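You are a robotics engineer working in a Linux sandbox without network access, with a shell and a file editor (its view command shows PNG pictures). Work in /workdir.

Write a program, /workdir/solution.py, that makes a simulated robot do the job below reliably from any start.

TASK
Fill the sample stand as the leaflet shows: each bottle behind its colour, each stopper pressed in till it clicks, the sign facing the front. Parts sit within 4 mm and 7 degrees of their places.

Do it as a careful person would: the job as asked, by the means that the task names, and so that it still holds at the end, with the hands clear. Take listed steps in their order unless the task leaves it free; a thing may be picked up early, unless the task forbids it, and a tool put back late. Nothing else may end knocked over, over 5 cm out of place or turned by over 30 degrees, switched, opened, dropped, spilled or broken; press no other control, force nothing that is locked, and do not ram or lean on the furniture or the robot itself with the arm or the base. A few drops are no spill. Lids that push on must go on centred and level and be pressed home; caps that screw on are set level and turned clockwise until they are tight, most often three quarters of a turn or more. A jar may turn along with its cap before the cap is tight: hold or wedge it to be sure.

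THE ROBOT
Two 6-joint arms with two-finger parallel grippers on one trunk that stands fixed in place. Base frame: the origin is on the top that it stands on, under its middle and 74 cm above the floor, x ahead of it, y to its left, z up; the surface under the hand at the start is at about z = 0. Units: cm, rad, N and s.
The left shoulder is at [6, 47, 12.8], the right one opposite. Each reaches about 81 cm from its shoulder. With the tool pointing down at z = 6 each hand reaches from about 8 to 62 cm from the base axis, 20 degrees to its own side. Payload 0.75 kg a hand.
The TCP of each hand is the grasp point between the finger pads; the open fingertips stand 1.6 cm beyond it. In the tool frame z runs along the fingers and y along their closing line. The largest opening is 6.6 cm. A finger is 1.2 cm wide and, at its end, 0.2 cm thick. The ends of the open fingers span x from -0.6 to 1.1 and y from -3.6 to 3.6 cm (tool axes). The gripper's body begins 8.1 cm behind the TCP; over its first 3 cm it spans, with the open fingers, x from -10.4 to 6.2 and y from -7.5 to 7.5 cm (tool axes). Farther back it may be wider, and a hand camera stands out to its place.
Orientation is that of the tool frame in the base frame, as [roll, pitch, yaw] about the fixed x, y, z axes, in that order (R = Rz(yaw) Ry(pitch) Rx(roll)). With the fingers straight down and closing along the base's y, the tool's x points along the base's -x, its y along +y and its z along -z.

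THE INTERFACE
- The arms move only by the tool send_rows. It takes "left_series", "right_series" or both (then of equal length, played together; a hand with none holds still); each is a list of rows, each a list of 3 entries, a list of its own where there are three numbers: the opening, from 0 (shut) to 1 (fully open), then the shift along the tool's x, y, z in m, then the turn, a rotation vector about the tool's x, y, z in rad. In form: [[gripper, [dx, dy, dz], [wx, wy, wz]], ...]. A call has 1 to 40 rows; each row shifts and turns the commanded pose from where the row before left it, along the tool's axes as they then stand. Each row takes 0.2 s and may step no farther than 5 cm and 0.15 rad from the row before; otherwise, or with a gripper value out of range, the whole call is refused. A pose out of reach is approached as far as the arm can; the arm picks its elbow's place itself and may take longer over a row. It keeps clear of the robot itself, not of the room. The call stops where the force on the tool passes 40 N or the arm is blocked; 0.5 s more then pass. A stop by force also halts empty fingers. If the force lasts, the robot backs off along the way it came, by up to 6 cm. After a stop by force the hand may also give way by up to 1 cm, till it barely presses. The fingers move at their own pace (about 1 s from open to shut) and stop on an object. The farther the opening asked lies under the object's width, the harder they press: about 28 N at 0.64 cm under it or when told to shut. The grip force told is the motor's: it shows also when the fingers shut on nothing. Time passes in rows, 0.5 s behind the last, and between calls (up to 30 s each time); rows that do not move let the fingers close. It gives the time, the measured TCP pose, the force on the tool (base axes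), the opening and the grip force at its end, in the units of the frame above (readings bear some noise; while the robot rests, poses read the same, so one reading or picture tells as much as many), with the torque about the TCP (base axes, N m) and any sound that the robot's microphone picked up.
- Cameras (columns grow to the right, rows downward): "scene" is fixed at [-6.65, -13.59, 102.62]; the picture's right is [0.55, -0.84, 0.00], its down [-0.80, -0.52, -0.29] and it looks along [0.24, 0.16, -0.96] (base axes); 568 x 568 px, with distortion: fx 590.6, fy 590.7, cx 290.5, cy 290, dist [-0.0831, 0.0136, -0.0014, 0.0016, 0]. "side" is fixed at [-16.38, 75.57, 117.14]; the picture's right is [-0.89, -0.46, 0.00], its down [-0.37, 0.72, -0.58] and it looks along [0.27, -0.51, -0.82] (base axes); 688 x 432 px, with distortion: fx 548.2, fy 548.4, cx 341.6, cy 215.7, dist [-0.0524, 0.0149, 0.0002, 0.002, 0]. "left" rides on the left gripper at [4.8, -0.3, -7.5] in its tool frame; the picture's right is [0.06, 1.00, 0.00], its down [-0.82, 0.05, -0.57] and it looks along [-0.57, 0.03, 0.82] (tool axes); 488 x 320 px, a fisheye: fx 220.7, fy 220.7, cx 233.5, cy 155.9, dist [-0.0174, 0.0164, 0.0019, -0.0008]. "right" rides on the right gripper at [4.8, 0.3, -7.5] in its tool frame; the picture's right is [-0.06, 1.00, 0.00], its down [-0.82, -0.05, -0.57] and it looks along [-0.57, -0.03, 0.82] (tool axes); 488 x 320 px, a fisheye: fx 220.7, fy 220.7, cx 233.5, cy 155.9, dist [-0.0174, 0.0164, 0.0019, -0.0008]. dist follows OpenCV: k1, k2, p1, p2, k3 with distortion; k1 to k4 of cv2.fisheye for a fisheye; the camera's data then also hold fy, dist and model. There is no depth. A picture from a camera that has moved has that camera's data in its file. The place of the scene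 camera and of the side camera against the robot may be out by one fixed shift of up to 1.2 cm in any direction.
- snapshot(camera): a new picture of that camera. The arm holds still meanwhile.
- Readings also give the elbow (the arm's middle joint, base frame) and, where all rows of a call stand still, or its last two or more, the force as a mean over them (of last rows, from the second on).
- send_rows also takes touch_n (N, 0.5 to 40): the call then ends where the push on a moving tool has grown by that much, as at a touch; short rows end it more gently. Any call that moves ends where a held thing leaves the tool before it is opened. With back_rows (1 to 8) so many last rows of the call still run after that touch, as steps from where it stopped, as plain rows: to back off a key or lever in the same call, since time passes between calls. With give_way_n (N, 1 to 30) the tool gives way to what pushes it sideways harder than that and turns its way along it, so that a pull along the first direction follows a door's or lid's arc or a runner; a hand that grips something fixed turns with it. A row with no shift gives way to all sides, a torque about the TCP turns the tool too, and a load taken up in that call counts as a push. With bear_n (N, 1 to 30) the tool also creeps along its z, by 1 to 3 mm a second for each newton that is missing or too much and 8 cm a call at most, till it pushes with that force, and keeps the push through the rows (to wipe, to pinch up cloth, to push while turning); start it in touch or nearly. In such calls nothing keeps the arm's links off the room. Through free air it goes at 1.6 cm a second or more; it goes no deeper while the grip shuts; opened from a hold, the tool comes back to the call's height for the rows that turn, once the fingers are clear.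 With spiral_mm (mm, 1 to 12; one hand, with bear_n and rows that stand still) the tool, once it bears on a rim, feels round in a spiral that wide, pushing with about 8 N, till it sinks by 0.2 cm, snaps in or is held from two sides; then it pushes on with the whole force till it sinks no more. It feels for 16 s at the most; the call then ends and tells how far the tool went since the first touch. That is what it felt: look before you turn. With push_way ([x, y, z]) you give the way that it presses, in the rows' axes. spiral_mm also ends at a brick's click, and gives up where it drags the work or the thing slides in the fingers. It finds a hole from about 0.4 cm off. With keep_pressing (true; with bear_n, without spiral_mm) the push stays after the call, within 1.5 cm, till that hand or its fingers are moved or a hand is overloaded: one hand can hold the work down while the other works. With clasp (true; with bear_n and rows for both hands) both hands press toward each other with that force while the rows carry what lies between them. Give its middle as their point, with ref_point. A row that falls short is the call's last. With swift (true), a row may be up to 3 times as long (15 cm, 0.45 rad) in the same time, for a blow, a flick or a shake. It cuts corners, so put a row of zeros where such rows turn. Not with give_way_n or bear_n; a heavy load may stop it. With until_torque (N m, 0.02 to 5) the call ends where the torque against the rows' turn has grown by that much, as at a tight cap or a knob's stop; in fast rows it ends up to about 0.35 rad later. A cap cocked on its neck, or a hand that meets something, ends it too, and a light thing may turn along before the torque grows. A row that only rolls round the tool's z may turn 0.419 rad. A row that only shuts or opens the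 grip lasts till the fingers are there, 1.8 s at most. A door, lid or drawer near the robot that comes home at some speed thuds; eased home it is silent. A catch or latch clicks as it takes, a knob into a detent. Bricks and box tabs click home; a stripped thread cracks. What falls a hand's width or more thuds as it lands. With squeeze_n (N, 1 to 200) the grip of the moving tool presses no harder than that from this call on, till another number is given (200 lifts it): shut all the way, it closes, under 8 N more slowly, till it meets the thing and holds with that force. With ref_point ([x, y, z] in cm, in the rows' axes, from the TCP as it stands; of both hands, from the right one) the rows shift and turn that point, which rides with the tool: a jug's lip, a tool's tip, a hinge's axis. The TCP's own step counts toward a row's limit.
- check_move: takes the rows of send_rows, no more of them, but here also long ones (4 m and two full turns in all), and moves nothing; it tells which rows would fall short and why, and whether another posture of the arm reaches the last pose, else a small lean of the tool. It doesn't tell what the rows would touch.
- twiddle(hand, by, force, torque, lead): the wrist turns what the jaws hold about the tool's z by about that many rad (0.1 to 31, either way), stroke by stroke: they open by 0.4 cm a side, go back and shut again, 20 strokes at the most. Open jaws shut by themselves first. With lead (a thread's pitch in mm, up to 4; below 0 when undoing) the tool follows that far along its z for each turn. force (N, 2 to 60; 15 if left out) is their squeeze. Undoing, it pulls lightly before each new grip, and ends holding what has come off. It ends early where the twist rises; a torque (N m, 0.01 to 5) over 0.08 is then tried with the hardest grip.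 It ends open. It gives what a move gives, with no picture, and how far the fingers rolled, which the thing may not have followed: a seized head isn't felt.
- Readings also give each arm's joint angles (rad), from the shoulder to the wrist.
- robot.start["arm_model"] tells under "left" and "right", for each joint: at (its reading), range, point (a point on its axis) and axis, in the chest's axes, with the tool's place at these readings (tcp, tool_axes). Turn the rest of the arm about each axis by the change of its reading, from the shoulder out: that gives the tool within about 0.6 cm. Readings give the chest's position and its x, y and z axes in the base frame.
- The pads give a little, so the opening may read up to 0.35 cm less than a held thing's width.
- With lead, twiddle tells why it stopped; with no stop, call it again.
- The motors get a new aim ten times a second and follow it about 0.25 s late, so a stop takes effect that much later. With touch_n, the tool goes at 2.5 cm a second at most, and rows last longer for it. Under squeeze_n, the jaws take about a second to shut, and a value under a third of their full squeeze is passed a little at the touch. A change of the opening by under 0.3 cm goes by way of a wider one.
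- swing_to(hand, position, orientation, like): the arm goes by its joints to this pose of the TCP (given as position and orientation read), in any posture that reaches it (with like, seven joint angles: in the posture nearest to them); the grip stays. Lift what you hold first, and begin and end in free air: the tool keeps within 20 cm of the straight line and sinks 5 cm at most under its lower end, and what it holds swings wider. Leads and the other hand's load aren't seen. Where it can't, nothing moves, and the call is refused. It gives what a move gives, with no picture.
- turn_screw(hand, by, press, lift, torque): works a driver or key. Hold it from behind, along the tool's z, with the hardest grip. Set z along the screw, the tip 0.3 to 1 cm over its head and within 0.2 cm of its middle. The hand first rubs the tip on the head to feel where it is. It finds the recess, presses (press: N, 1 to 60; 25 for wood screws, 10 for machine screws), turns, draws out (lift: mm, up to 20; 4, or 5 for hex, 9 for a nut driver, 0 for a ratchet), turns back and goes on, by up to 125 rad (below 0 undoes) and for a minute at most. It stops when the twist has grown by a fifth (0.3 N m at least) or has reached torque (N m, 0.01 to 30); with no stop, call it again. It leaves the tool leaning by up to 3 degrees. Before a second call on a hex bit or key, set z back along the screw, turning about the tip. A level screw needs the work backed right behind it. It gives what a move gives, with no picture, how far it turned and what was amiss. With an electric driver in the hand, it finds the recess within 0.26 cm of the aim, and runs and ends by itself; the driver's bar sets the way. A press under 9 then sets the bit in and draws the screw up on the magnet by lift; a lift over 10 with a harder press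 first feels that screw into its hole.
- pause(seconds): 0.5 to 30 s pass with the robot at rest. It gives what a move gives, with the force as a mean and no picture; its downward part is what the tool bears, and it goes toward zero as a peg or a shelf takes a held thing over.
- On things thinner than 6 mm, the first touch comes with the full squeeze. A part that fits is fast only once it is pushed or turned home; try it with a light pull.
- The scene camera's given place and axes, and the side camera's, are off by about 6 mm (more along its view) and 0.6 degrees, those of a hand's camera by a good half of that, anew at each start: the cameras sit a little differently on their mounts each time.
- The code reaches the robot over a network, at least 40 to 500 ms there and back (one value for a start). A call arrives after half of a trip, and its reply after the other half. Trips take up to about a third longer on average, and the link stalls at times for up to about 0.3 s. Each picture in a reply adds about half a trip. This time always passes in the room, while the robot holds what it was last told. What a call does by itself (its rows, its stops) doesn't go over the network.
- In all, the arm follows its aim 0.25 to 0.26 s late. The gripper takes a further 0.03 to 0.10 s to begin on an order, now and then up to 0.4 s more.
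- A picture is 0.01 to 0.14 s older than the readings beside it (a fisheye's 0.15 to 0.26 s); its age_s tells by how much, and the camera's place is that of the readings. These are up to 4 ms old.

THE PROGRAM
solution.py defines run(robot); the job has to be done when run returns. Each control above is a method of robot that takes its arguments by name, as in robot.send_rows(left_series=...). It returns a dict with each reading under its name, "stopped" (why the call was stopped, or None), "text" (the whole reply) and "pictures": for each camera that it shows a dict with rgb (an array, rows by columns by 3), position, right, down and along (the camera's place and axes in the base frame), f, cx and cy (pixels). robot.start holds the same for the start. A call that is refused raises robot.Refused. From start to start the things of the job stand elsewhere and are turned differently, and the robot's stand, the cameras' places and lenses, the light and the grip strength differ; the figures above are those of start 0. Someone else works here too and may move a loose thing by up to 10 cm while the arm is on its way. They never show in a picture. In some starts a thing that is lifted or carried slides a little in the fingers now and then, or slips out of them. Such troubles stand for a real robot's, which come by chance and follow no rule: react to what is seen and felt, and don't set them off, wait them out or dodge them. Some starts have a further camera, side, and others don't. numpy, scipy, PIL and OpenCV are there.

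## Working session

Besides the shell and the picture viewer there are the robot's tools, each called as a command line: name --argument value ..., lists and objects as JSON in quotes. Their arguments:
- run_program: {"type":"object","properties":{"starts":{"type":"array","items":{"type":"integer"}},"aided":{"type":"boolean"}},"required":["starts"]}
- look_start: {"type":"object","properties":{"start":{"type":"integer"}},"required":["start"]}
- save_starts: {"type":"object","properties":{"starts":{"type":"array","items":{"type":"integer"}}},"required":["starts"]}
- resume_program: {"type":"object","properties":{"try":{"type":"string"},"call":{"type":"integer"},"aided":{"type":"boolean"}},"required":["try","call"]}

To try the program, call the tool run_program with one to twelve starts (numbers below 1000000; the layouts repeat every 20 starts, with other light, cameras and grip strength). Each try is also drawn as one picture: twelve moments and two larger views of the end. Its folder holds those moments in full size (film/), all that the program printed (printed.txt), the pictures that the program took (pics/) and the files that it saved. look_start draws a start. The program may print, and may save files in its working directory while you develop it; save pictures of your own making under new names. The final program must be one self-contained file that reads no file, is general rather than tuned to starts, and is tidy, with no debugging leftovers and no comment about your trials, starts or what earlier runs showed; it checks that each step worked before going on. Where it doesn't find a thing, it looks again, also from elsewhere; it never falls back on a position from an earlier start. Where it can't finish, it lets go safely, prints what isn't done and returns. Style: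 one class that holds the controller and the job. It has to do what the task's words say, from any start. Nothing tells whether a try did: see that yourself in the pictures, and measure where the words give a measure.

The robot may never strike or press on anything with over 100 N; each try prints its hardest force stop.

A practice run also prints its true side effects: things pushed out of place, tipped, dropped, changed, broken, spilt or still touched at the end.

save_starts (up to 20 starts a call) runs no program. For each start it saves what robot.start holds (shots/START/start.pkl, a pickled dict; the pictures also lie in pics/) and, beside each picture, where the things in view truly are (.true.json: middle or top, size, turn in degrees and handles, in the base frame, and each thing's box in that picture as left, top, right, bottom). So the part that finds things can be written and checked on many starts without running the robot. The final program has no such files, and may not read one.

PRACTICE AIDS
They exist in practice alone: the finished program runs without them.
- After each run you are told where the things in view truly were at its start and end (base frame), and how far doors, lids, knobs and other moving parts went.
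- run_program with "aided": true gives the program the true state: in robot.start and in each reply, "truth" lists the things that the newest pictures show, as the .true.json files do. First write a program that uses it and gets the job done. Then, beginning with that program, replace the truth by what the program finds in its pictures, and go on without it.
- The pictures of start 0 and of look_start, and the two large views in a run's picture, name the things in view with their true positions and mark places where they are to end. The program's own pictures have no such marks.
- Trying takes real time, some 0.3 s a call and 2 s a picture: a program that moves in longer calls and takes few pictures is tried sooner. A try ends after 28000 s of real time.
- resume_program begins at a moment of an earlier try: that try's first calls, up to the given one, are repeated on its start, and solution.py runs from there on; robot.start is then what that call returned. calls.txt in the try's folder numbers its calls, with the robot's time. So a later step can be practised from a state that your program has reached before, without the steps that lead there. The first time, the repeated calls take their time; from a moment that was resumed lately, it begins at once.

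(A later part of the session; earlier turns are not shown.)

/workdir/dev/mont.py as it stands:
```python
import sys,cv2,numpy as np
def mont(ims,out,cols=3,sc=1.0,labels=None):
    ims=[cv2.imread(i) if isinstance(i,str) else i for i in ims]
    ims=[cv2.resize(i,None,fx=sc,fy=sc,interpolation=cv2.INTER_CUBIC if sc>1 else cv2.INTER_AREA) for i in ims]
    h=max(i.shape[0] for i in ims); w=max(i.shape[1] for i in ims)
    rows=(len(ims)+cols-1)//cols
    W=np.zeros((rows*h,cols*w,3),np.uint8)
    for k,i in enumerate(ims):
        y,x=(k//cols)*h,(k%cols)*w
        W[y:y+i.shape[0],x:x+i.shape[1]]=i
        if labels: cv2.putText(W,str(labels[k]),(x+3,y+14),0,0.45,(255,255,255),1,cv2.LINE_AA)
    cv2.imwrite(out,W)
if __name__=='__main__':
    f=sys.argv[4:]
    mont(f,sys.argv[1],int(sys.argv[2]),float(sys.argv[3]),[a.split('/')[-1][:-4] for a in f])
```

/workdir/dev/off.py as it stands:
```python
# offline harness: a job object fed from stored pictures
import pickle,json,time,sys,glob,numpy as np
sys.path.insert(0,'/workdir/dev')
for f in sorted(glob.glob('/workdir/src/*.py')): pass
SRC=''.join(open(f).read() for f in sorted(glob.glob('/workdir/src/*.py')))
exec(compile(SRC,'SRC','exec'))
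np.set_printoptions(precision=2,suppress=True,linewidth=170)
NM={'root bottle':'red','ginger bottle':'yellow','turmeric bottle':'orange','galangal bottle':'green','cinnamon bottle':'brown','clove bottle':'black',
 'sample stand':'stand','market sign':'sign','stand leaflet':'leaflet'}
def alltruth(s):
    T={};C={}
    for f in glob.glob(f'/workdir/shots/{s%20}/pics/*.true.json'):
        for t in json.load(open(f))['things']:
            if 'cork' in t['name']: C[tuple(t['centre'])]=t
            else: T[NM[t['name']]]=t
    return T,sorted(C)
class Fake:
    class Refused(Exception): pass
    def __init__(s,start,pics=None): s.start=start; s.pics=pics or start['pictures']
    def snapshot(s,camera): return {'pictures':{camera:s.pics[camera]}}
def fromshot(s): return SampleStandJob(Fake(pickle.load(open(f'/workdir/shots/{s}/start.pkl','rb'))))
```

```bash
cd /workdir && sed -n 100,155p src/b_cam.py; cat dev/wrap.py; cat dev/build.sh; cat dev/ed.py; cat dev/rp.py; ls runs | tail -30
```

```text
def square(centre, reach, step):
    """Places on the table round a centre; the reach may differ along x and y."""
    counts = np.round(np.broadcast_to(reach, 2) / step)
    return grid(*[middle + step * np.arange(-count, count + 1) for middle, count in zip(centre, counts)], [0])


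def jostle(poses, step, angles):
    """The poses, each shifted a step every level way and turned on the spot by each angle."""
    turned = np.repeat(poses[None], len(angles), 0)
    turned[:, :, :3, :3] = np.array([turn(angle * Z) for angle in angles])[:, None] @ poses[:, :3, :3]
    return scatter(step * square((0, 0), 1, 1), turned.reshape(-1, 4, 4))


def edges(points, along, outward, step, purity=0.6, weight=1.0):
    """Rows of place, direction, outward direction, outward step of colour, purity and weight.

    The purity is how closely the step in the picture has to match."""
    points = np.asarray(points, float)
    parts = [np.broadcast_to(part, points.shape) for part in (points, along, outward, unit(np.array(step, float)))]
    return np.c_[np.hstack(parts), np.full(len(points), purity), np.full(len(points), weight)]


def seek_edges(view, seen, model, width):
    """For each edge point in sight, the matching colour step within width pixels, if any."""
    place = project(view, apply(seen, model[:, :3]))
    along = project(view, apply(seen, model[:, :3] + 0.01 * model[:, 3:6])) - place
    outward = project(view, apply(seen, model[:, :3] + 0.01 * model[:, 6:9])) - place
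    normal = unit(np.c_[along[:, 1], -along[:, 0]])
    normal *= np.where(np.sum(normal * outward, 1) < 0, -1, 1)[:, None]
    steps = np.arange(-width - 1, width + 1.01, 0.5)
    track = place[:, None] + steps[None, :, None] * normal[:, None]
    free = sample(view['free'], track) > 250
    profile = sample(view['image'], track)
    slope = profile[:, 2:] - profile[:, :-2]
    match = np.einsum('nsc,nc->ns', slope, model[:, 9:12])
    match = np.where(match > model[:, 12:13] * norm(slope, axis=2), match, 0.3 * match)
    peak = (match[:, 1:-1] >= match[:, 2:]) & (match[:, 1:-1] > match[:, :-2]) & free[:, :-4] & free[:, 4:]
    rank = peak * np.sqrt(np.maximum(match[:, 1:-1], 0)) * np.exp(-0.5 * (steps[2:-2] / width) ** 2)
    rows, k = np.arange(len(model)), rank.argmax(1)
    a, b, c = match[rows, k], match[rows, k + 1], match[rows, k + 2]
    offset = steps[k + 2] + 0.25 * (a - c) / np.minimum(a - 2 * b + c, -1e-6)
    visible = free[:, len(steps) // 2]
    return visible, visible & peak[rows, k] & (b > 2), place + offset[:, None] * normal, normal


def fit_edges(view, seen, spread, outline, widths, start):
    """Fit a thing's pose in the camera's frame, which is expected with a covariance in its own frame.

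    outline(eye) gives the edges that show from the eye; they are sought round the pose start.
    Returns how many edge points fit, their share of those in sight, the pose and its covariance."""
    prior, x = inv(spread), untwist(inv(seen) @ start)
    for width in widths:
        pose = seen @ twist(x)
        model = outline(inv(pose)[:3, 3])
        if len(model) < 8:


# ---------------- dev wrapper
import pickle, traceback, time, copy
NM={'root bottle':'red','ginger bottle':'yellow','turmeric bottle':'orange','galangal bottle':'green','cinnamon bottle':'brown','clove bottle':'black',
 'sample stand':'stand','market sign':'sign','stand leaflet':'leaflet'}
MID={'bottle':4.1,'stopper':1.3,'sign':7.25,'stand':2.0,'leaflet':13.3}
def fmt(x): return str(np.round(x,2).tolist()).replace(', ',' ') if isinstance(x,(np.ndarray,float,np.floating,list)) else str(x)
class Recorder:
    def __init__(s,robot):
        s._r=robot; s.start=robot.start; s.Refused=robot.Refused; s.log=[('start',{},robot.start)]; s.out=open('out.txt','w'); s.truth=robot.start.get('truth',[]); s.states={}; s.pic=0
    def __getattr__(s,name):
        def call(**k):
            r=getattr(s._r,name)(**k); s.log.append((name,k,r))
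            if name=='snapshot': s.truth=r.get('truth',[]); s.pic=len(s.log)-1
            else:
                ex=[l for l in r['text'].split('\n') if not l.startswith(('left_','right_','chest','t:','left joints','right joints'))]
                if ex: print(f'     [{len(s.log)-1}]',' | '.join(l.split('; the commanded')[0].replace('the force on the tool changed by as much as was asked','touch') for l in ex)[:330],file=s.out)
            return r
        return call
    def say(s,*a): print(f'[{len(s.log)-1}]',*[fmt(x) for x in a],file=s.out,flush=True)
    def close(s):
        s.out.close(); pickle.dump((s.log,s.states),open('log.pkl','wb'))
_fit=fit_edges; LAST={}
def fit_edges(*a):
    r=_fit(*a)
    if len(a[4])>2: LAST.setdefault('f',[]).append(r[:2])
    return r
class Dev(SampleStandJob):
    troubles=0
    def say(s,*a): s.robot.say(*a)
    def note(s,t): s.troubles+=1; s.say('TROUBLE',t)
    def mid(s,n): return apply(s.where(n),MID[KIND[n]]*Z)
    def true(s,n):
        if n not in s.local or KIND[n] not in MID: return None
        L=[t for t in s.robot.truth if NM.get(t['name'])==n or (KIND[n]=='stopper' and 'cork' in t['name'])]
        return min(L,key=lambda t:norm(t['centre']-s.mid(n))) if L else None
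    def err(s,n):
        t=s.true(n)
        if t is None: return ''
        o=' err '+fmt(s.mid(n)-t['centre'])+f' tilt {np.degrees(tilt_of(s.where(n))):.1f}/{t["tilt"]}'
        if KIND[n] not in ROUND: o+=f' dyaw {np.degrees(wrap(yaw_of(s.where(n))-np.radians(t["yaw"]))):.1f}'
        return o
    def look(s,c):
        v=super().look(c); s.keep(); return v
    def keep(s):
        s.robot.states[s.robot.pic]=copy.deepcopy({k:(v.astype(np.float32) if k=='spread' else v) for k,v in s.__dict__.items() if k!='robot'})
    def observe(s,v,n,g,ls):
        LAST['f']=[]; before=s.mid(n); sp=np.trace(s.spread[INDEX[n],INDEX[n]]); s.loose=False
        r=super().observe(v,n,g,ls)
        s.say('   ',v['camera'][0],n,'ok' if r else 'FAIL',' '.join(f'{a}/{b:.2f}' for a,b in LAST['f']),f'd={norm(s.mid(n)-before):.2f}','MOVED' if s.loose else '',s.err(n)); return r
    def loosen(s,n,sp): s.loose=True; super().loosen(n,sp)
    def observe_fingers(s,v):
        LAST['f']=[]; r=super().observe_fingers(v); s.say('    fingers',r,' '.join(f'{a}/{b:.2f}' for a,b in LAST['f'])); return r
    def search(s,v,n,c,reach,att,*b):
        r=super().search(v,n,c,reach,att,*b)
        if np.min(reach)>3 and (n not in BOTTLES or np.min(reach)<20): s.say('      search',n,f'{r[0]:.2f}',None if r[1] is None else np.r_[r[1][:2,3],np.degrees(yaw_of(r[1]))])
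        return r
    def lower(s,h,z,*f):
        n=s.load(h)
        if n and SEATS[n][0] in s.local and norm(s.seat(n)[:2,3]-s.where(n)[:2,3])<2:
            b=SEATS[n][0]; t,tb=s.true(n),s.true(b)
            if t and tb:
                R=s.where('stand')[:3,:3]; e=(s.mid(n)-t['centre'])-(s.mid(b)-tb['centre'])
                s.say('  OVER',n,'est miss',(s.where(n)[:3,3]-s.seat(n)[:3,3])@R,'rel err',e@R)
        r=super().lower(h,z,*f); s.say('  lowered',h,f'{r:.2f}','F',s.reply[h+'_wrist_force']); return r
    def settle(s,h,g,tip,tol):
        n=len(s.robot.log); super().settle(h,g,tip,tol); s.say('  settled in',len(s.robot.log)-n,apply(s.where(h),tip)-apply(g,tip))
def _logged(name):
    def f(s,*a):
        s.say(name.upper(),*[(x if isinstance(x,str) else np.r_[x[:3,3],yaw_of(x),tilt_of(-x)]) for x in a if isinstance(x,str) or getattr(x,'shape',0)==(4,4) and name!='release'],f't={s.reply["t"]}')
        return getattr(SampleStandJob,name)(s,*a)
    return f
for _n in ('find','fetch','grasp','deliver','insert','set_down','hand_over','release','recover','send_observer'): setattr(Dev,_n,_logged(_n))
def run(robot):
    r=Recorder(robot); j=Dev(r); t0=time.time()
    try: exp(j) if 'exp' in globals() else j.run()
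    except Exception: r.say(traceback.format_exc()); print(traceback.format_exc()[-400:])
    print('troubles',j.troubles,'pics',len(r.states),'calls',len(r.log),'real',int(time.time()-t0),'cpu',int(time.process_time()))
    r.close()
#!/bin/bash
# dev/build.sh [dev [extra files]]
cd /workdir
if [ "$1" = dev ]; then shift; cat src/*.py dev/wrap.py "$@" > solution.py; else cat src/*.py > solution.py; fi
python -m py_compile solution.py && wc -l solution.py
import glob
def sub(old,new,count=1):
    hits=[f for f in glob.glob('/workdir/src/*.py') if old in open(f).read()]
    assert len(hits)==1,(hits,old[:60])
    s=open(hits[0]).read(); assert count==0 or s.count(old)==count,(s.count(old),old[:60])
    open(hits[0],'w').write(s.replace(old,new))
def method(name,new):
    """replace a whole method/function"""
    import re
    for f in glob.glob('/workdir/src/*.py'):
        s=open(f).read(); m=re.search(r'^( *)(@staticmethod\n *)?def '+name+r'\(',s,re.M)
        if m:
            ind=len(m[1]); e=re.search(r'\n\n+(?= {0,%d}\S)|\n*\Z'%ind,s[m.end():]); 
            open(f,'w').write(s[:m.start()]+new.strip('\n')+s[m.end()+e.start():]); return
    raise KeyError(name)
# replay: rp.py RUN  n:name[,name] ...   draws edge fits into v/a.png
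exec(open('/workdir/dev/off.py').read())
from mont import mont
_L={}
def load(run):
    if run not in _L: _L.clear(); _L[run]=pickle.load(open(glob.glob(f'/workdir/runs/{run}*/log.pkl')[0],'rb'))
    return _L[run]
def restore(run,n):
    import copy
    log,states=load(run); j=SampleStandJob(Fake(log[0][2],log[n][2]['pictures']))
    j.__dict__.update(copy.deepcopy(states[n])); j.spread=j.spread.astype(float)
    v=j.look(log[n][1]['camera']); v['truth']=log[n][2].get('truth',[]); return j,v
def draw(j,v,names,sc=3,crop=None):
    im=cv2.resize(np.clip(v['image']*1.15,0,255).astype(np.uint8)[...,::-1],None,fx=sc,fy=sc,interpolation=cv2.INTER_CUBIC); P=[]
    for n in names:
        v['guess']=j.where(n); seen=inv(v['pose'])@v['guess']; m=j.outline(v,n)(inv(seen)[:3,3])
        if not len(m): continue
        vis,found,tg,nr=seek_edges(v,seen,m,2); p=project(v,apply(seen,m[:,:3])); good=found&(abs(np.sum((p-tg)*nr,1))<1); P.append(p[vis])
        for a,b,c in zip(p,vis,good):
            if b: cv2.circle(im,tuple(np.int32((a+.5)*sc)),1,(0,255,0) if c else (0,0,255),-1)
    if crop and P:
        c=np.int32(P[-1].mean(0)*sc); h=crop*sc; x=max(c[0]-h,0); y=max(c[1]-h,0); im=im[y:y+2*h,x:x+2*h]
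    return im
if __name__=='__main__':
    ims=[];lab=[]; sc=int(sys.argv[2]); crop=int(sys.argv[3]) or None
    for a in sys.argv[4:]:
        run=sys.argv[1]
        if '/' in a: run,a=a.split('/')
        n,names=a.split(':'); names=[x.replace('c','stopper ') if x[0]=='c' else x for x in names.split(',') if x]
        j,v=restore(run,int(n))
        for x in names:
            if x in j.local: print(n,x,j.track(v,x,0 if j.parent[x] else 2))
        ims.append(draw(j,v,[x for x in names if x in j.local],sc,crop)); lab.append(a)
    mont(ims,'/workdir/v/a.png',max(1,1500//ims[0].shape[1]),1.0,lab)
011_start33
012_start20
012_start21
012_start22
012_start25
012_start27
013_start20
014_start25
015_start25
016_start40
016_start41
016_start42
016_start43
016_start44
016_start46
016_start47
016_start48
017_start43
017_start47
017_start49
017_start50
017_start51
017_start52
017_start53
017_start54
017_start55
017_start56
017_start57
017_start58
018_start49
```

```bash
cd /workdir && cat dev/mock.py; cat dev/sum.py
```

```text
# kinematic mock: mock.py layouts [key=value..]; perfect arm, vision replaced by truth
import os; os.environ['OMP_NUM_THREADS']=os.environ['OPENBLAS_NUM_THREADS']='1'
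exec(open('/workdir/dev/off.py').read())
exec(open('/workdir/dev/wrap.py').read())
OPT=dict(a.split('=') for a in sys.argv[2:])
class Mock:
    class Refused(Exception): pass
    def __init__(s,L,seed=0):
        s.start=pickle.load(open(f'/workdir/shots/{L}/start.pkl','rb')); s.r={k:v for k,v in s.start.items() if k not in('pictures','truth')}
        T,C=alltruth(L); s.T={}; s.rng=np.random.default_rng(seed+L); s.events=[]
        for n,t in T.items(): s.T[n]=flat(*t['centre'][:2],np.radians(t['yaw']),0.45 if n=='sign' else 0)
        s.T.setdefault('leaflet',flat(70,0,-np.pi/2))
        s.T['tray']=flat(s.T['sign'][0,3]-14,s.T['sign'][1,3],np.pi/2)
        for n,p in zip(STOPPERS,TRAY_SEATS): s.T[n]=s.T['tray']@frame(p)
        s.pose={h:frame(s.r[h+'_position'],Rotation.from_euler('xyz',s.r[h+'_orientation']).as_matrix()) for h in HANDS}
        s.sh={h:np.add(s.r['chest position'],s.r['arm_model'][h]['point'][1]) for h in HANDS}; s.held={}; s.worst={}; s.t=0
    def snapshot(s,camera): return {'pictures':{camera:s.start['pictures'][camera]}}
    def pause(s,seconds): s.t+=seconds; return dict(s.r,t=s.t,text='',stopped=None)
    def floor(s,n):
        p=s.T[n]
        if tilt_of(p)>0.5: return 0,False
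        for b in (BOTTLES if n in STOPPERS else ['stand']):
            q=s.T[b]@SEATS[n][1]
            if norm(q[:2,3]-p[:2,3])<0.4: return q[2,3],n in STOPPERS
        return 0,False
    def send_rows(s,left_series=None,right_series=None,**o):
        h='left' if left_series else 'right'; rows=left_series or right_series; assert 1<=len(rows)<=40; text=''; stop=None; heard=''
        for g,d,w in rows:
            assert norm(d)<=0.0501 and norm(w)<=0.1501 and 0<=g<=1; s.t+=0.2
            new=s.pose[h]@twist(np.r_[np.array(d)*100,w]); q=backward(h,frame(-s.sh[h])@new)
            if norm(forward(h,q)[0][:3,3]+s.sh[h]-new[:3,3])>0.5 or min((q-JOINT_MIN).min(),(JOINT_MAX-q).min())<-0.15: text='short by'; break
            s.pose[h]=new; s.r[h+'_joint angles']=np.insert(q,2,0).tolist()
            if h in s.held and g*6.6>s.r[h+'_width']: s.letgo(h)
            if h in s.held:
                n,loc=s.held[h]; s.T[n]=new@loc; z,click=s.floor(n)
                if 'touch_n' in o and s.T[n][2,3]<z+0.05 and tilt_of(s.T[n])<0.5:
                    s.pose[h]=raised(new,z-s.T[n][2,3]); s.T[n]=s.pose[h]@loc; stop='touch'; text='as much as was asked'; heard='snap' if click else ''; break
                if s.T[n][2,3]>5 and norm(d)>0.02 and s.rng.random()<float(OPT.get('drop',0)) and n!='sign' and len(s.events)<3: s.drop(h)
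            else:
                s.r[h+'_width']=g*6.6
                if g==0:
                    for n in PARTS:
                        p=apply(inv(s.T[n]),apply(new,PAD)); k=KIND[n]
                        if (abs(p[1])<0.5 and abs(p[0])<10 and 1<p[2]<14.5) if n=='sign' else (norm(p[:2])<1 and 0<p[2]<(8 if k=='bottle' else 2.7) and (k!='bottle' or p[2]<7)):
                            s.held[h]=(n,inv(new)@s.T[n]); s.r[h+'_width']=np.mean(WIDTH[k]); break
            skip=[s.held[k][0] for k in s.held]
            for n in s.T:
                if n in skip: continue
                gap=distance(apply(new,hand_points(s.r[h+'_width'])[0]),moved(s.T[n],SOLIDS[KIND[n]])).min()
                if gap<-0.05 and g>0: s.worst[n]=min(s.worst.get(n,0),round(gap,2))
        s.t+=0.7; s.r[h+'_position']=s.pose[h][:3,3].tolist(); s.r[h+'_orientation']=Rotation.from_matrix(s.pose[h][:3,:3]).as_euler('xyz').tolist()
        return dict(s.r,t=round(s.t),text=text,stopped=stop,heard=heard)
    def letgo(s,h): del s.held[h]
    def drop(s,h):
        n=s.held.pop(h)[0]; s.r[h+'_width']=0.0
        while True:
            xy=s.T[n][:2,3]+s.rng.normal(0,8,2)
            if distance(np.r_[xy,1][None],[x for m in s.T if m!=n for x in moved(s.T[m],SOLIDS[KIND[m]])]+[TRUNK]).min()>4.5: break
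        s.T[n]=flat(*xy,s.rng.uniform(0,6.28))@LYING[KIND[n]]; s.events.append((n,xy.round()))
class M(Dev):
    def keep(s): pass
    def world(s): return s.robot._r
    def visible(s,v,n):
        p=s.world().T[n]; c=cells(v,p[None],[CORE[KIND[n]]]); return v['free'][c][0,0]>0 and not blocked(v['pose'][:3,3],apply(p,[CORE[KIND[n]]]),s.screens(v,n))[0]
    def search(s,v,n,c,reach,att,*b):
        p=s.world().T[n]
        return (0.8,p) if abs(tilt_of(p)-tilt_of(att[0]))<0.3 and np.all(abs(p[:2,3]-np.array(c)[:2])<=reach) and (s.visible(v,n) or KIND[n] in('stand','leaflet','tray')) else (0,None)
    def observe(s,v,n,g,ls):
        p=s.world().T[n]
        if min(norm(x[:3,3]-p[:3,3]) for x in g)>1.2: return False
        s.local[n]=inv(s.where(s.parent[n]))@p; return True
    def observe_fingers(s,v): return True
    def check_face(s,v): pass
    def check_colour(s,v,n): pass
    def follow(s,v,*n): pass
for L in map(int,sys.argv[1].split(',')):
    os.makedirs(f'/tmp/mock/{L}',exist_ok=True); os.chdir(f'/tmp/mock/{L}'); w=Mock(L,int(OPT.get('seed',0))); r=Recorder(w); j=M(r); t0=time.time()
    print(L,end=' ')
    try: j.run()
    except Exception: print(traceback.format_exc()[-700:])
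    r.out.close(); print('   troubles',j.troubles,'t',int(w.t),'cpu',int(time.time()-t0),w.worst,w.events,flush=True)
# sum.py RUN: troubles and notable lines
import glob,sys,re
for f in sorted(glob.glob(f'/workdir/runs/{sys.argv[1]}*/out.txt')):
    L=open(f).read().split('\n'); print('==',f.split('/')[-2],'spirals',sum('since the first' in l for l in L),'set_down',sum('SET_DOWN' in l for l in L),'hand_over',sum('HAND_OVER' in l for l in L))
    for l in L:
        if re.search('TROUBLE|MOVED|left the|thud|slip|Traceback|out of reach|blocked|passe',l): print('  ',l[:170])
```

```bash
cd /workdir && awk '/FETCH sign/{f=1} f' runs/017_start47/out.txt | cut -c1-210 | head -120
```

```text
[396] FETCH sign t=896.4
[398]     r sign ok 47/0.44 103/0.96 d=0.42   err [-1.13 0.21 -0.01] tilt 0.4/0 dyaw -0.4
[398] GRASP right sign [40.8 -23.15 13.72 1.56 0.65] t=903.8
[401]   settled in 2 [-0.01 0.07 0.04]
[402]     r sign ok 67/0.85 d=0.14   err [-0.99 0.22 -0.04] tilt 0.5/0 dyaw -0.1
[403]   settled in 1 [-0.0 -0.04 0.02]
[404]     r sign ok 79/0.82 d=0.01   err [-0.98 0.23 -0.04] tilt 0.5/0 dyaw -0.1
[405]   lowered right -0.12 F [0.5 1.0 0.9]
[407] DELIVER right sign t=923.8
[408] SEND_OBSERVER right [30.52 8.49 15.19 1.63 0.65] [30.07 14.94 2.04 -1.51 3.14] t=929.3
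[411]     l stand ok 199/0.89 d=0.01   err [-0.63 0.51 0.01] tilt 0.3/0 dyaw -0.4
[411]     l sign ok 62/0.91 42/0.58 43/0.57 65/0.92 65/0.90 68/0.89 13/0.16 13/0.16 14/0.16 18/0.19 d=0.64   err [-0.75 0.81 0.17] tilt 1.1/1 dyaw 0.5
[412]     r stand ok 37/0.51 d=0.02   err [-0.6 0.48 0.01] tilt 0.3/0 dyaw -0.7
[412]     r sign ok 94/0.92 59/0.58 35/0.38 94/0.92 66/0.66 96/0.92 22/0.96 37/0.36 16/0.80 49/0.44 d=0.39 MOVED  err [-0.61 0.56 0.41] tilt 3.3/1 dyaw -0.1
[412] INSERT right sign [30.52 8.49 15.19 1.63 0.65] t=940.4
[416]   settled in 3 [0.03 0.05 0.14]
[417]     l stand ok 184/0.86 d=0.01   err [-0.59 0.48 0.01] tilt 0.3/0 dyaw -0.6
[417]     l sign ok 50/0.89 48/0.89 24/0.46 33/0.60 45/0.87 32/0.56 14/0.28 10/0.16 20/0.31 20/0.27 d=0.43 MOVED  err [-0.51 0.51 -0.03] tilt 2.6/3 dyaw -0.8
[418]     r stand FAIL 10/0.83 d=0.00   err [-0.6 0.48 0.01] tilt 0.3/0 dyaw -0.6
[418]     r sign ok 71/0.74 72/0.75 62/0.67 75/0.78 69/0.73 77/0.79 18/0.82 43/0.43 15/0.75 29/0.26 d=0.03   err [-0.54 0.59 -0.02] tilt 2.7/3 dyaw -0.4
[422]   settled in 4 [0.0 0.06 0.27]
[423]     l stand ok 193/0.89 d=0.02   err [-0.58 0.47 0.01] tilt 0.3/0 dyaw -0.6
[423]     l sign ok 51/0.98 47/0.96 43/0.86 55/0.96 47/0.96 50/0.93 16/0.30 6/0.10 19/0.29 17/0.24 d=0.04   err [-0.53 0.58 0.04] tilt 0.1/0 dyaw -0.5
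[424]     r stand FAIL 11/0.58 d=0.00   err [-0.58 0.47 0.01] tilt 0.3/0 dyaw -0.6
[424]     r sign ok 88/0.88 58/0.60 18/0.21 87/0.87 48/0.51 85/0.85 22/0.24 37/0.36 15/0.75 32/0.28 d=0.39 MOVED  err [-0.58 0.55 0.42] tilt 1.6/0 dyaw -0.2
[426]   settled in 2 [-0.08 -0.04 0.03]
[427]     l stand ok 182/0.88 d=0.01   err [-0.58 0.47 0.01] tilt 0.3/0 dyaw -0.6
[427]     l sign ok 46/0.84 43/0.84 47/0.85 31/0.54 46/0.87 24/0.44 21/0.40 16/0.24 20/0.33 21/0.28 d=1.51 MOVED  err [-0.64 0.56 -1.14] tilt 1.8/2 dyaw 0.2
[428]     r stand FAIL 9/0.69 d=0.00   err [-0.58 0.47 0.01] tilt 0.3/0 dyaw -0.6
[428]     r sign ok 39/0.42 22/0.26 23/0.31 52/0.55 19/0.23 58/0.61 15/0.20 39/0.40 11/0.58 43/0.39 d=1.17 MOVED  err [-0.57 0.58 0.03] tilt 0.6/2 dyaw -0.1
[428]   OVER sign est miss [-0.07 -0.02 2.64] rel err [-0.11 0.01 0.02]
     [429] stopped in row 7 (right hand): touch
     [430] stopped in row 4 (right hand): touch
[430]   lowered right 1.25 F [-0.4 -0.1 -1.6]
[432]     l stand ok 205/0.91 d=0.02   err [-0.58 0.45 0.01] tilt 0.3/0 dyaw -0.6
[432]     l sign ok 59/0.98 52/0.95 40/0.70 57/0.92 50/0.89 58/0.91 17/0.27 13/0.18 23/0.32 16/0.19 d=0.07   err [-0.54 0.57 -0.01] tilt 1.7/2 dyaw -0.4
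[433]     r stand FAIL 14/0.29 d=0.00   err [-0.58 0.45 0.01] tilt 0.3/0 dyaw -0.6
[433]     r sign ok 81/0.83 76/0.78 57/0.62 81/0.82 76/0.78 83/0.83 17/0.77 52/0.51 14/0.70 39/0.36 d=0.16 MOVED  err [-0.57 0.42 0.03] tilt 0.8/2 dyaw -0.2
[437]   settled in 4 [-0.16 -0.0 -0.31]
[438]     l stand ok 188/0.91 d=0.00   err [-0.58 0.45 0.01] tilt 0.3/0 dyaw -0.6
[438]     l sign ok 44/0.83 43/0.83 31/0.84 48/0.87 43/0.88 20/0.36 15/0.29 27/0.46 18/0.30 19/0.23 d=0.18   err [-0.57 0.62 0.09] tilt 0.7/2 dyaw -0.6
[439]     r stand FAIL 9/0.60 d=0.00   err [-0.57 0.45 0.01] tilt 0.3/0 dyaw -0.6
[439]     r sign ok 85/0.84 83/0.83 63/0.66 85/0.84 82/0.83 86/0.83 18/0.82 37/0.37 14/0.64 38/0.34 d=0.01   err [-0.58 0.62 0.2] tilt 0.7/2 dyaw -0.6
[443]   settled in 4 [-0.04 0.02 0.2]
[444]     l stand ok 191/0.88 d=0.02   err [-0.55 0.45 0.01] tilt 0.3/0 dyaw -0.5
[444]     l sign ok 52/0.95 23/0.43 43/0.83 51/0.91 47/0.92 52/0.91 13/0.25 15/0.23 16/0.25 18/0.24 d=0.09   err [-0.53 0.65 0.1] tilt 0.2/2 dyaw -0.6
[445]     r stand FAIL 11/0.69 d=0.00   err [-0.55 0.45 0.01] tilt 0.3/0 dyaw -0.5
[445]     r sign ok 71/0.73 69/0.70 57/0.61 92/0.91 68/0.69 96/0.92 20/0.83 37/0.37 15/0.68 34/0.31 d=0.22 MOVED  err [-0.53 0.49 0.26] tilt 1.4/2 dyaw -0.7
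[448]   settled in 3 [0.02 0.03 0.28]
[449]     l stand ok 187/0.87 d=0.01   err [-0.54 0.45 0.01] tilt 0.3/0 dyaw -0.5
[449]     l sign ok 50/0.86 46/0.85 40/0.74 47/0.78 44/0.85 49/0.83 14/0.26 17/0.25 20/0.31 18/0.24 d=0.24 MOVED  err [-0.56 0.59 0.03] tilt 3.1/4 dyaw -0.6
[450]     r stand FAIL 7/0.78 d=0.00   err [-0.55 0.45 0.01] tilt 0.3/0 dyaw -0.5
[450]     r sign ok 77/0.81 75/0.79 77/0.80 81/0.85 76/0.80 82/0.85 19/0.86 41/0.41 15/0.75 24/0.20 d=0.04   err [-0.55 0.56 0.01] tilt 3.3/4 dyaw -0.4
[452]   settled in 2 [-0.02 -0.05 0.07]
[453]     l stand ok 186/0.89 d=0.01   err [-0.54 0.45 0.01] tilt 0.3/0 dyaw -0.5
[453]     l sign ok 48/0.89 45/0.88 42/0.86 51/0.89 42/0.86 48/0.81 13/0.25 13/0.21 18/0.28 10/0.13 d=0.03   err [-0.49 0.61 0.01] tilt 0.2/1 dyaw -0.2
[454]     r stand FAIL 8/0.50 d=0.00   err [-0.54 0.46 0.01] tilt 0.3/0 dyaw -0.5
[454]     r sign ok 85/0.84 82/0.81 20/0.22 87/0.86 52/0.55 88/0.87 18/0.82 34/0.34 14/0.70 36/0.31 d=0.32 MOVED  err [-0.5 0.58 0.44] tilt 1.2/1 dyaw -0.2
[458]   settled in 4 [0.06 0.22 0.6]
[459]     l stand ok 192/0.89 d=0.01   err [-0.54 0.46 0.01] tilt 0.3/0 dyaw -0.5
[459]     l sign ok 52/0.93 51/0.94 40/0.75 53/0.88 46/0.90 54/0.89 18/0.33 15/0.23 18/0.28 15/0.20 d=0.28   err [-0.56 0.76 0.17] tilt 0.7/2 dyaw -0.7
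[460]     r stand FAIL 13/0.76 d=0.00   err [-0.53 0.46 0.01] tilt 0.3/0 dyaw -0.4
[460]     r sign ok 71/0.72 72/0.73 62/0.64 89/0.88 71/0.72 82/0.80 18/0.78 34/0.34 13/0.59 41/0.38 d=0.20 MOVED  err [-0.55 0.56 0.16] tilt 0.9/2 dyaw -0.7
[460]   OVER sign est miss [-0.08 0.02 3.37] rel err [-0.11 -0.01 0.15]
     [461] stopped in row 11 (right hand): touch
     [462] stopped in row 5 (right hand): touch
[462]   lowered right 0.77 F [-0.5 1.1 0.5]
[464]     l stand ok 193/0.89 d=0.00   err [-0.53 0.45 0.01] tilt 0.3/0 dyaw -0.4
[464]     l sign ok 53/0.95 22/0.42 20/0.37 50/0.86 17/0.31 54/0.90 14/0.25 19/0.28 18/0.28 20/0.26 d=0.52   err [-0.58 0.7 0.21] tilt 4.8/5 dyaw -0.5
[465]     r stand FAIL 14/0.78 d=0.00   err [-0.52 0.45 0.01] tilt 0.3/0 dyaw -0.4
[465]     r sign ok 84/0.88 80/0.83 79/0.82 86/0.88 79/0.83 86/0.87 21/0.88 35/0.33 16/0.76 32/0.24 d=0.09   err [-0.52 0.71 0.04] tilt 4.6/5 dyaw -0.8
[469]   settled in 4 [-0.0 0.11 -0.06]
[470]     l stand ok 183/0.88 d=0.00   err [-0.52 0.45 0.01] tilt 0.3/0 dyaw -0.4
[470]     l sign ok 44/0.81 40/0.82 31/0.79 43/0.75 41/0.82 42/0.76 23/0.44 23/0.39 15/0.26 9/0.11 d=0.08   err [-0.56 0.71 0.07] tilt 0.1/1 dyaw -0.1
[471]     r stand FAIL 12/0.52 d=0.00   err [-0.53 0.45 0.01] tilt 0.3/0 dyaw -0.4
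[471]     r sign ok 78/0.75 44/0.45 27/0.29 79/0.77 40/0.42 80/0.77 23/0.24 37/0.35 12/0.60 36/0.30 d=0.52 MOVED  err [-0.49 0.59 0.68] tilt 1.3/1 dyaw -0.4
[475]   settled in 4 [-0.09 -0.07 -0.23]
[476]     l stand ok 176/0.85 d=0.00   err [-0.52 0.45 0.01] tilt 0.3/0 dyaw -0.4
[476]     l sign ok 15/0.30 48/0.89 35/0.88 19/0.37 51/0.94 18/0.34 23/0.44 28/0.48 11/0.19 12/0.16 d=0.64   err [-0.55 0.76 0.11] tilt 1.0/1 dyaw -1.3
[477]     r stand FAIL 21/0.62 d=0.00   err [-0.51 0.46 0.01] tilt 0.3/0 dyaw -0.4
[477]     r sign ok 66/0.65 74/0.70 28/0.29 47/0.45 70/0.69 102/0.94 19/0.83 39/0.37 13/0.52 27/0.22 d=0.57 MOVED  err [-0.57 0.53 0.64] tilt 1.2/1 dyaw -1.0
[481]   settled in 4 [-0.12 -0.06 -0.1]
[482]     l stand ok 182/0.88 d=0.00   err [-0.51 0.46 0.01] tilt 0.3/0 dyaw -0.4
[482]     l sign ok 50/0.94 48/0.92 35/0.88 18/0.34 47/0.92 27/0.48 22/0.44 27/0.47 18/0.32 13/0.16 d=0.46   err [-0.73 0.66 0.21] tilt 0.7/1 dyaw -0.4
[483]     r stand FAIL 16/0.30 d=0.00   err [-0.5 0.46 0.01] tilt 0.3/0 dyaw -0.3
[483]     r sign ok 25/0.23 83/0.81 83/0.81 21/0.81 83/0.81 22/0.85 19/0.79 43/0.41 12/0.52 32/0.27 d=0.56 MOVED  err [-0.74 0.39 -0.17] tilt 1.8/1 dyaw -0.1
[487]   settled in 4 [-0.03 -0.07 0.23]
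[488]     l stand ok 183/0.88 d=0.00   err [-0.5 0.46 0.01] tilt 0.3/0 dyaw -0.3
[488]     l sign ok 51/1.00 44/0.80 40/0.80 52/0.96 45/0.83 53/0.96 13/0.25 19/0.30 17/0.28 19/0.25 d=0.35   err [-0.58 0.65 0.11] tilt 0.6/2 dyaw -0.6
[489]     r stand FAIL 16/0.70 d=0.00   err [-0.5 0.46 0.01] tilt 0.3/0 dyaw -0.3
[489]     r sign ok 88/0.86 71/0.72 59/0.61 23/0.82 72/0.73 87/0.84 19/0.86 37/0.35 16/0.76 34/0.31 d=0.28 MOVED  err [-0.56 0.4 -0.02] tilt 1.9/2 dyaw -0.7
[493]   settled in 4 [0.01 0.05 0.55]
[494]     l stand ok 193/0.89 d=0.00   err [-0.5 0.46 0.01] tilt 0.3/0 dyaw -0.3
[494]     l sign ok 49/0.92 18/0.35 31/0.56 48/0.86 15/0.28 55/0.92 17/0.31 18/0.27 21/0.33 21/0.27 d=0.35 MOVED  err [-0.56 0.71 0.12] tilt 3.9/4 dyaw -0.2
[495]     r stand FAIL 14/0.61 d=0.00   err [-0.5 0.46 0.01] tilt 0.3/0 dyaw -0.3
[495]     r sign ok 82/0.86 83/0.86 83/0.86 83/0.87 81/0.84 82/0.86 21/0.88 35/0.33 18/0.82 31/0.24 d=0.18   err [-0.45 0.66 -0.02] tilt 4.0/4 dyaw -0.3
[495] TROUBLE the right hand does not come to rest on its mark
[495] RECOVER t=1066.0
[497] DELIVER right sign t=1070.9
[500] SEND_OBSERVER right [30.7 8.17 15.19 1.64 0.65] [30.2 14.89 2.04 -1.51 3.14] t=1084.2
[503]     l stand ok 200/0.89 d=0.02   err [-0.52 0.47 0.01] tilt 0.3/0 dyaw -0.3
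[503]     l sign ok 65/0.88 42/0.57 43/0.58 71/0.85 70/0.85 65/0.86 11/0.13 14/0.18 11/0.13 14/0.14 d=0.10   err [-0.46 0.49 0.03] tilt 0.4/1 dyaw -0.6
[504]     r stand FAIL 34/0.49 d=0.00   err [-0.52 0.47 0.01] tilt 0.3/0 dyaw -0.3
[504]     r sign ok 72/0.73 53/0.57 52/0.56 75/0.76 54/0.58 75/0.76 19/0.86 42/0.42 15/0.75 36/0.33 d=0.01   err [-0.46 0.49 0.03] tilt 0.5/1 dyaw -0.6
[504] INSERT right sign [30.7 8.17 15.19 1.64 0.65] t=1095.2
[508]   settled in 3 [0.04 0.02 0.15]
[509]     l stand ok 189/0.88 d=0.01   err [-0.52 0.47 0.01] tilt 0.3/0 dyaw -0.3
[509]     l sign ok 44/0.90 40/0.85 41/0.89 48/0.87 39/0.83 45/0.83 15/0.30 10/0.17 18/0.30 20/0.27 d=0.03   err [-0.56 0.52 0.1] tilt 0.2/0 dyaw -0.2
[510]     r stand FAIL 10/0.50 d=0.00   err [-0.52 0.47 0.01] tilt 0.3/0 dyaw -0.3
[510]     r sign ok 85/0.84 81/0.80 18/0.20 83/0.82 77/0.78 83/0.82 17/0.18 39/0.38 14/0.70 34/0.30 d=0.31 MOVED  err [-0.56 0.59 0.41] tilt 1.2/0 dyaw -0.2
[514]   settled in 4 [-0.06 -0.0 0.32]
[515]     l stand ok 187/0.87 d=0.00   err [-0.52 0.46 0.01] tilt 0.3/0 dyaw -0.3
[515]     l sign ok 48/0.89 42/0.86 41/0.84 25/0.47 42/0.88 39/0.70 14/0.26 10/0.17 17/0.27 16/0.22 d=0.27   err [-0.61 0.65 0.14] tilt 0.4/2 dyaw -0.3
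[516]     r stand FAIL 14/0.74 d=0.00   err [-0.51 0.46 0.01] tilt 0.3/0 dyaw -0.3
[516]     r sign ok 73/0.73 60/0.62 41/0.43 89/0.88 55/0.58 95/0.92 18/0.75 40/0.39 15/0.68 30/0.26 d=0.25 MOVED  err [-0.61 0.43 0.25] tilt 2.0/2 dyaw -0.3
[519]   settled in 3 [0.02 0.05 0.14]
[520]     l stand ok 187/0.87 d=0.00   err [-0.51 0.46 0.01] tilt 0.3/0 dyaw -0.3
[520]     l sign ok 46/0.88 43/0.84 38/0.75 44/0.79 44/0.86 43/0.80 21/0.42 9/0.14 19/0.32 21/0.28 d=0.28 MOVED  err [-0.55 0.67 0.13] tilt 3.0/4 dyaw -0.3
[521]     r stand FAIL 8/0.73 d=0.00   err [-0.51 0.46 0.01] tilt 0.3/0 dyaw -0.3
[521]     r sign ok 76/0.81 75/0.80 76/0.79 77/0.82 77/0.81 76/0.79 18/0.82 30/0.30 14/0.67 38/0.35 d=0.11   err [-0.5 0.61 0.05] tilt 3.1/4 dyaw -0.3
```

```bash
cd /workdir && python dev/rp.py 017_start47 2 0 423:sign 424:sign 471:sign 427:sign 2>&1 | tail -5
```

```text
423 sign True
424 sign True
471 sign True
427 sign True
```

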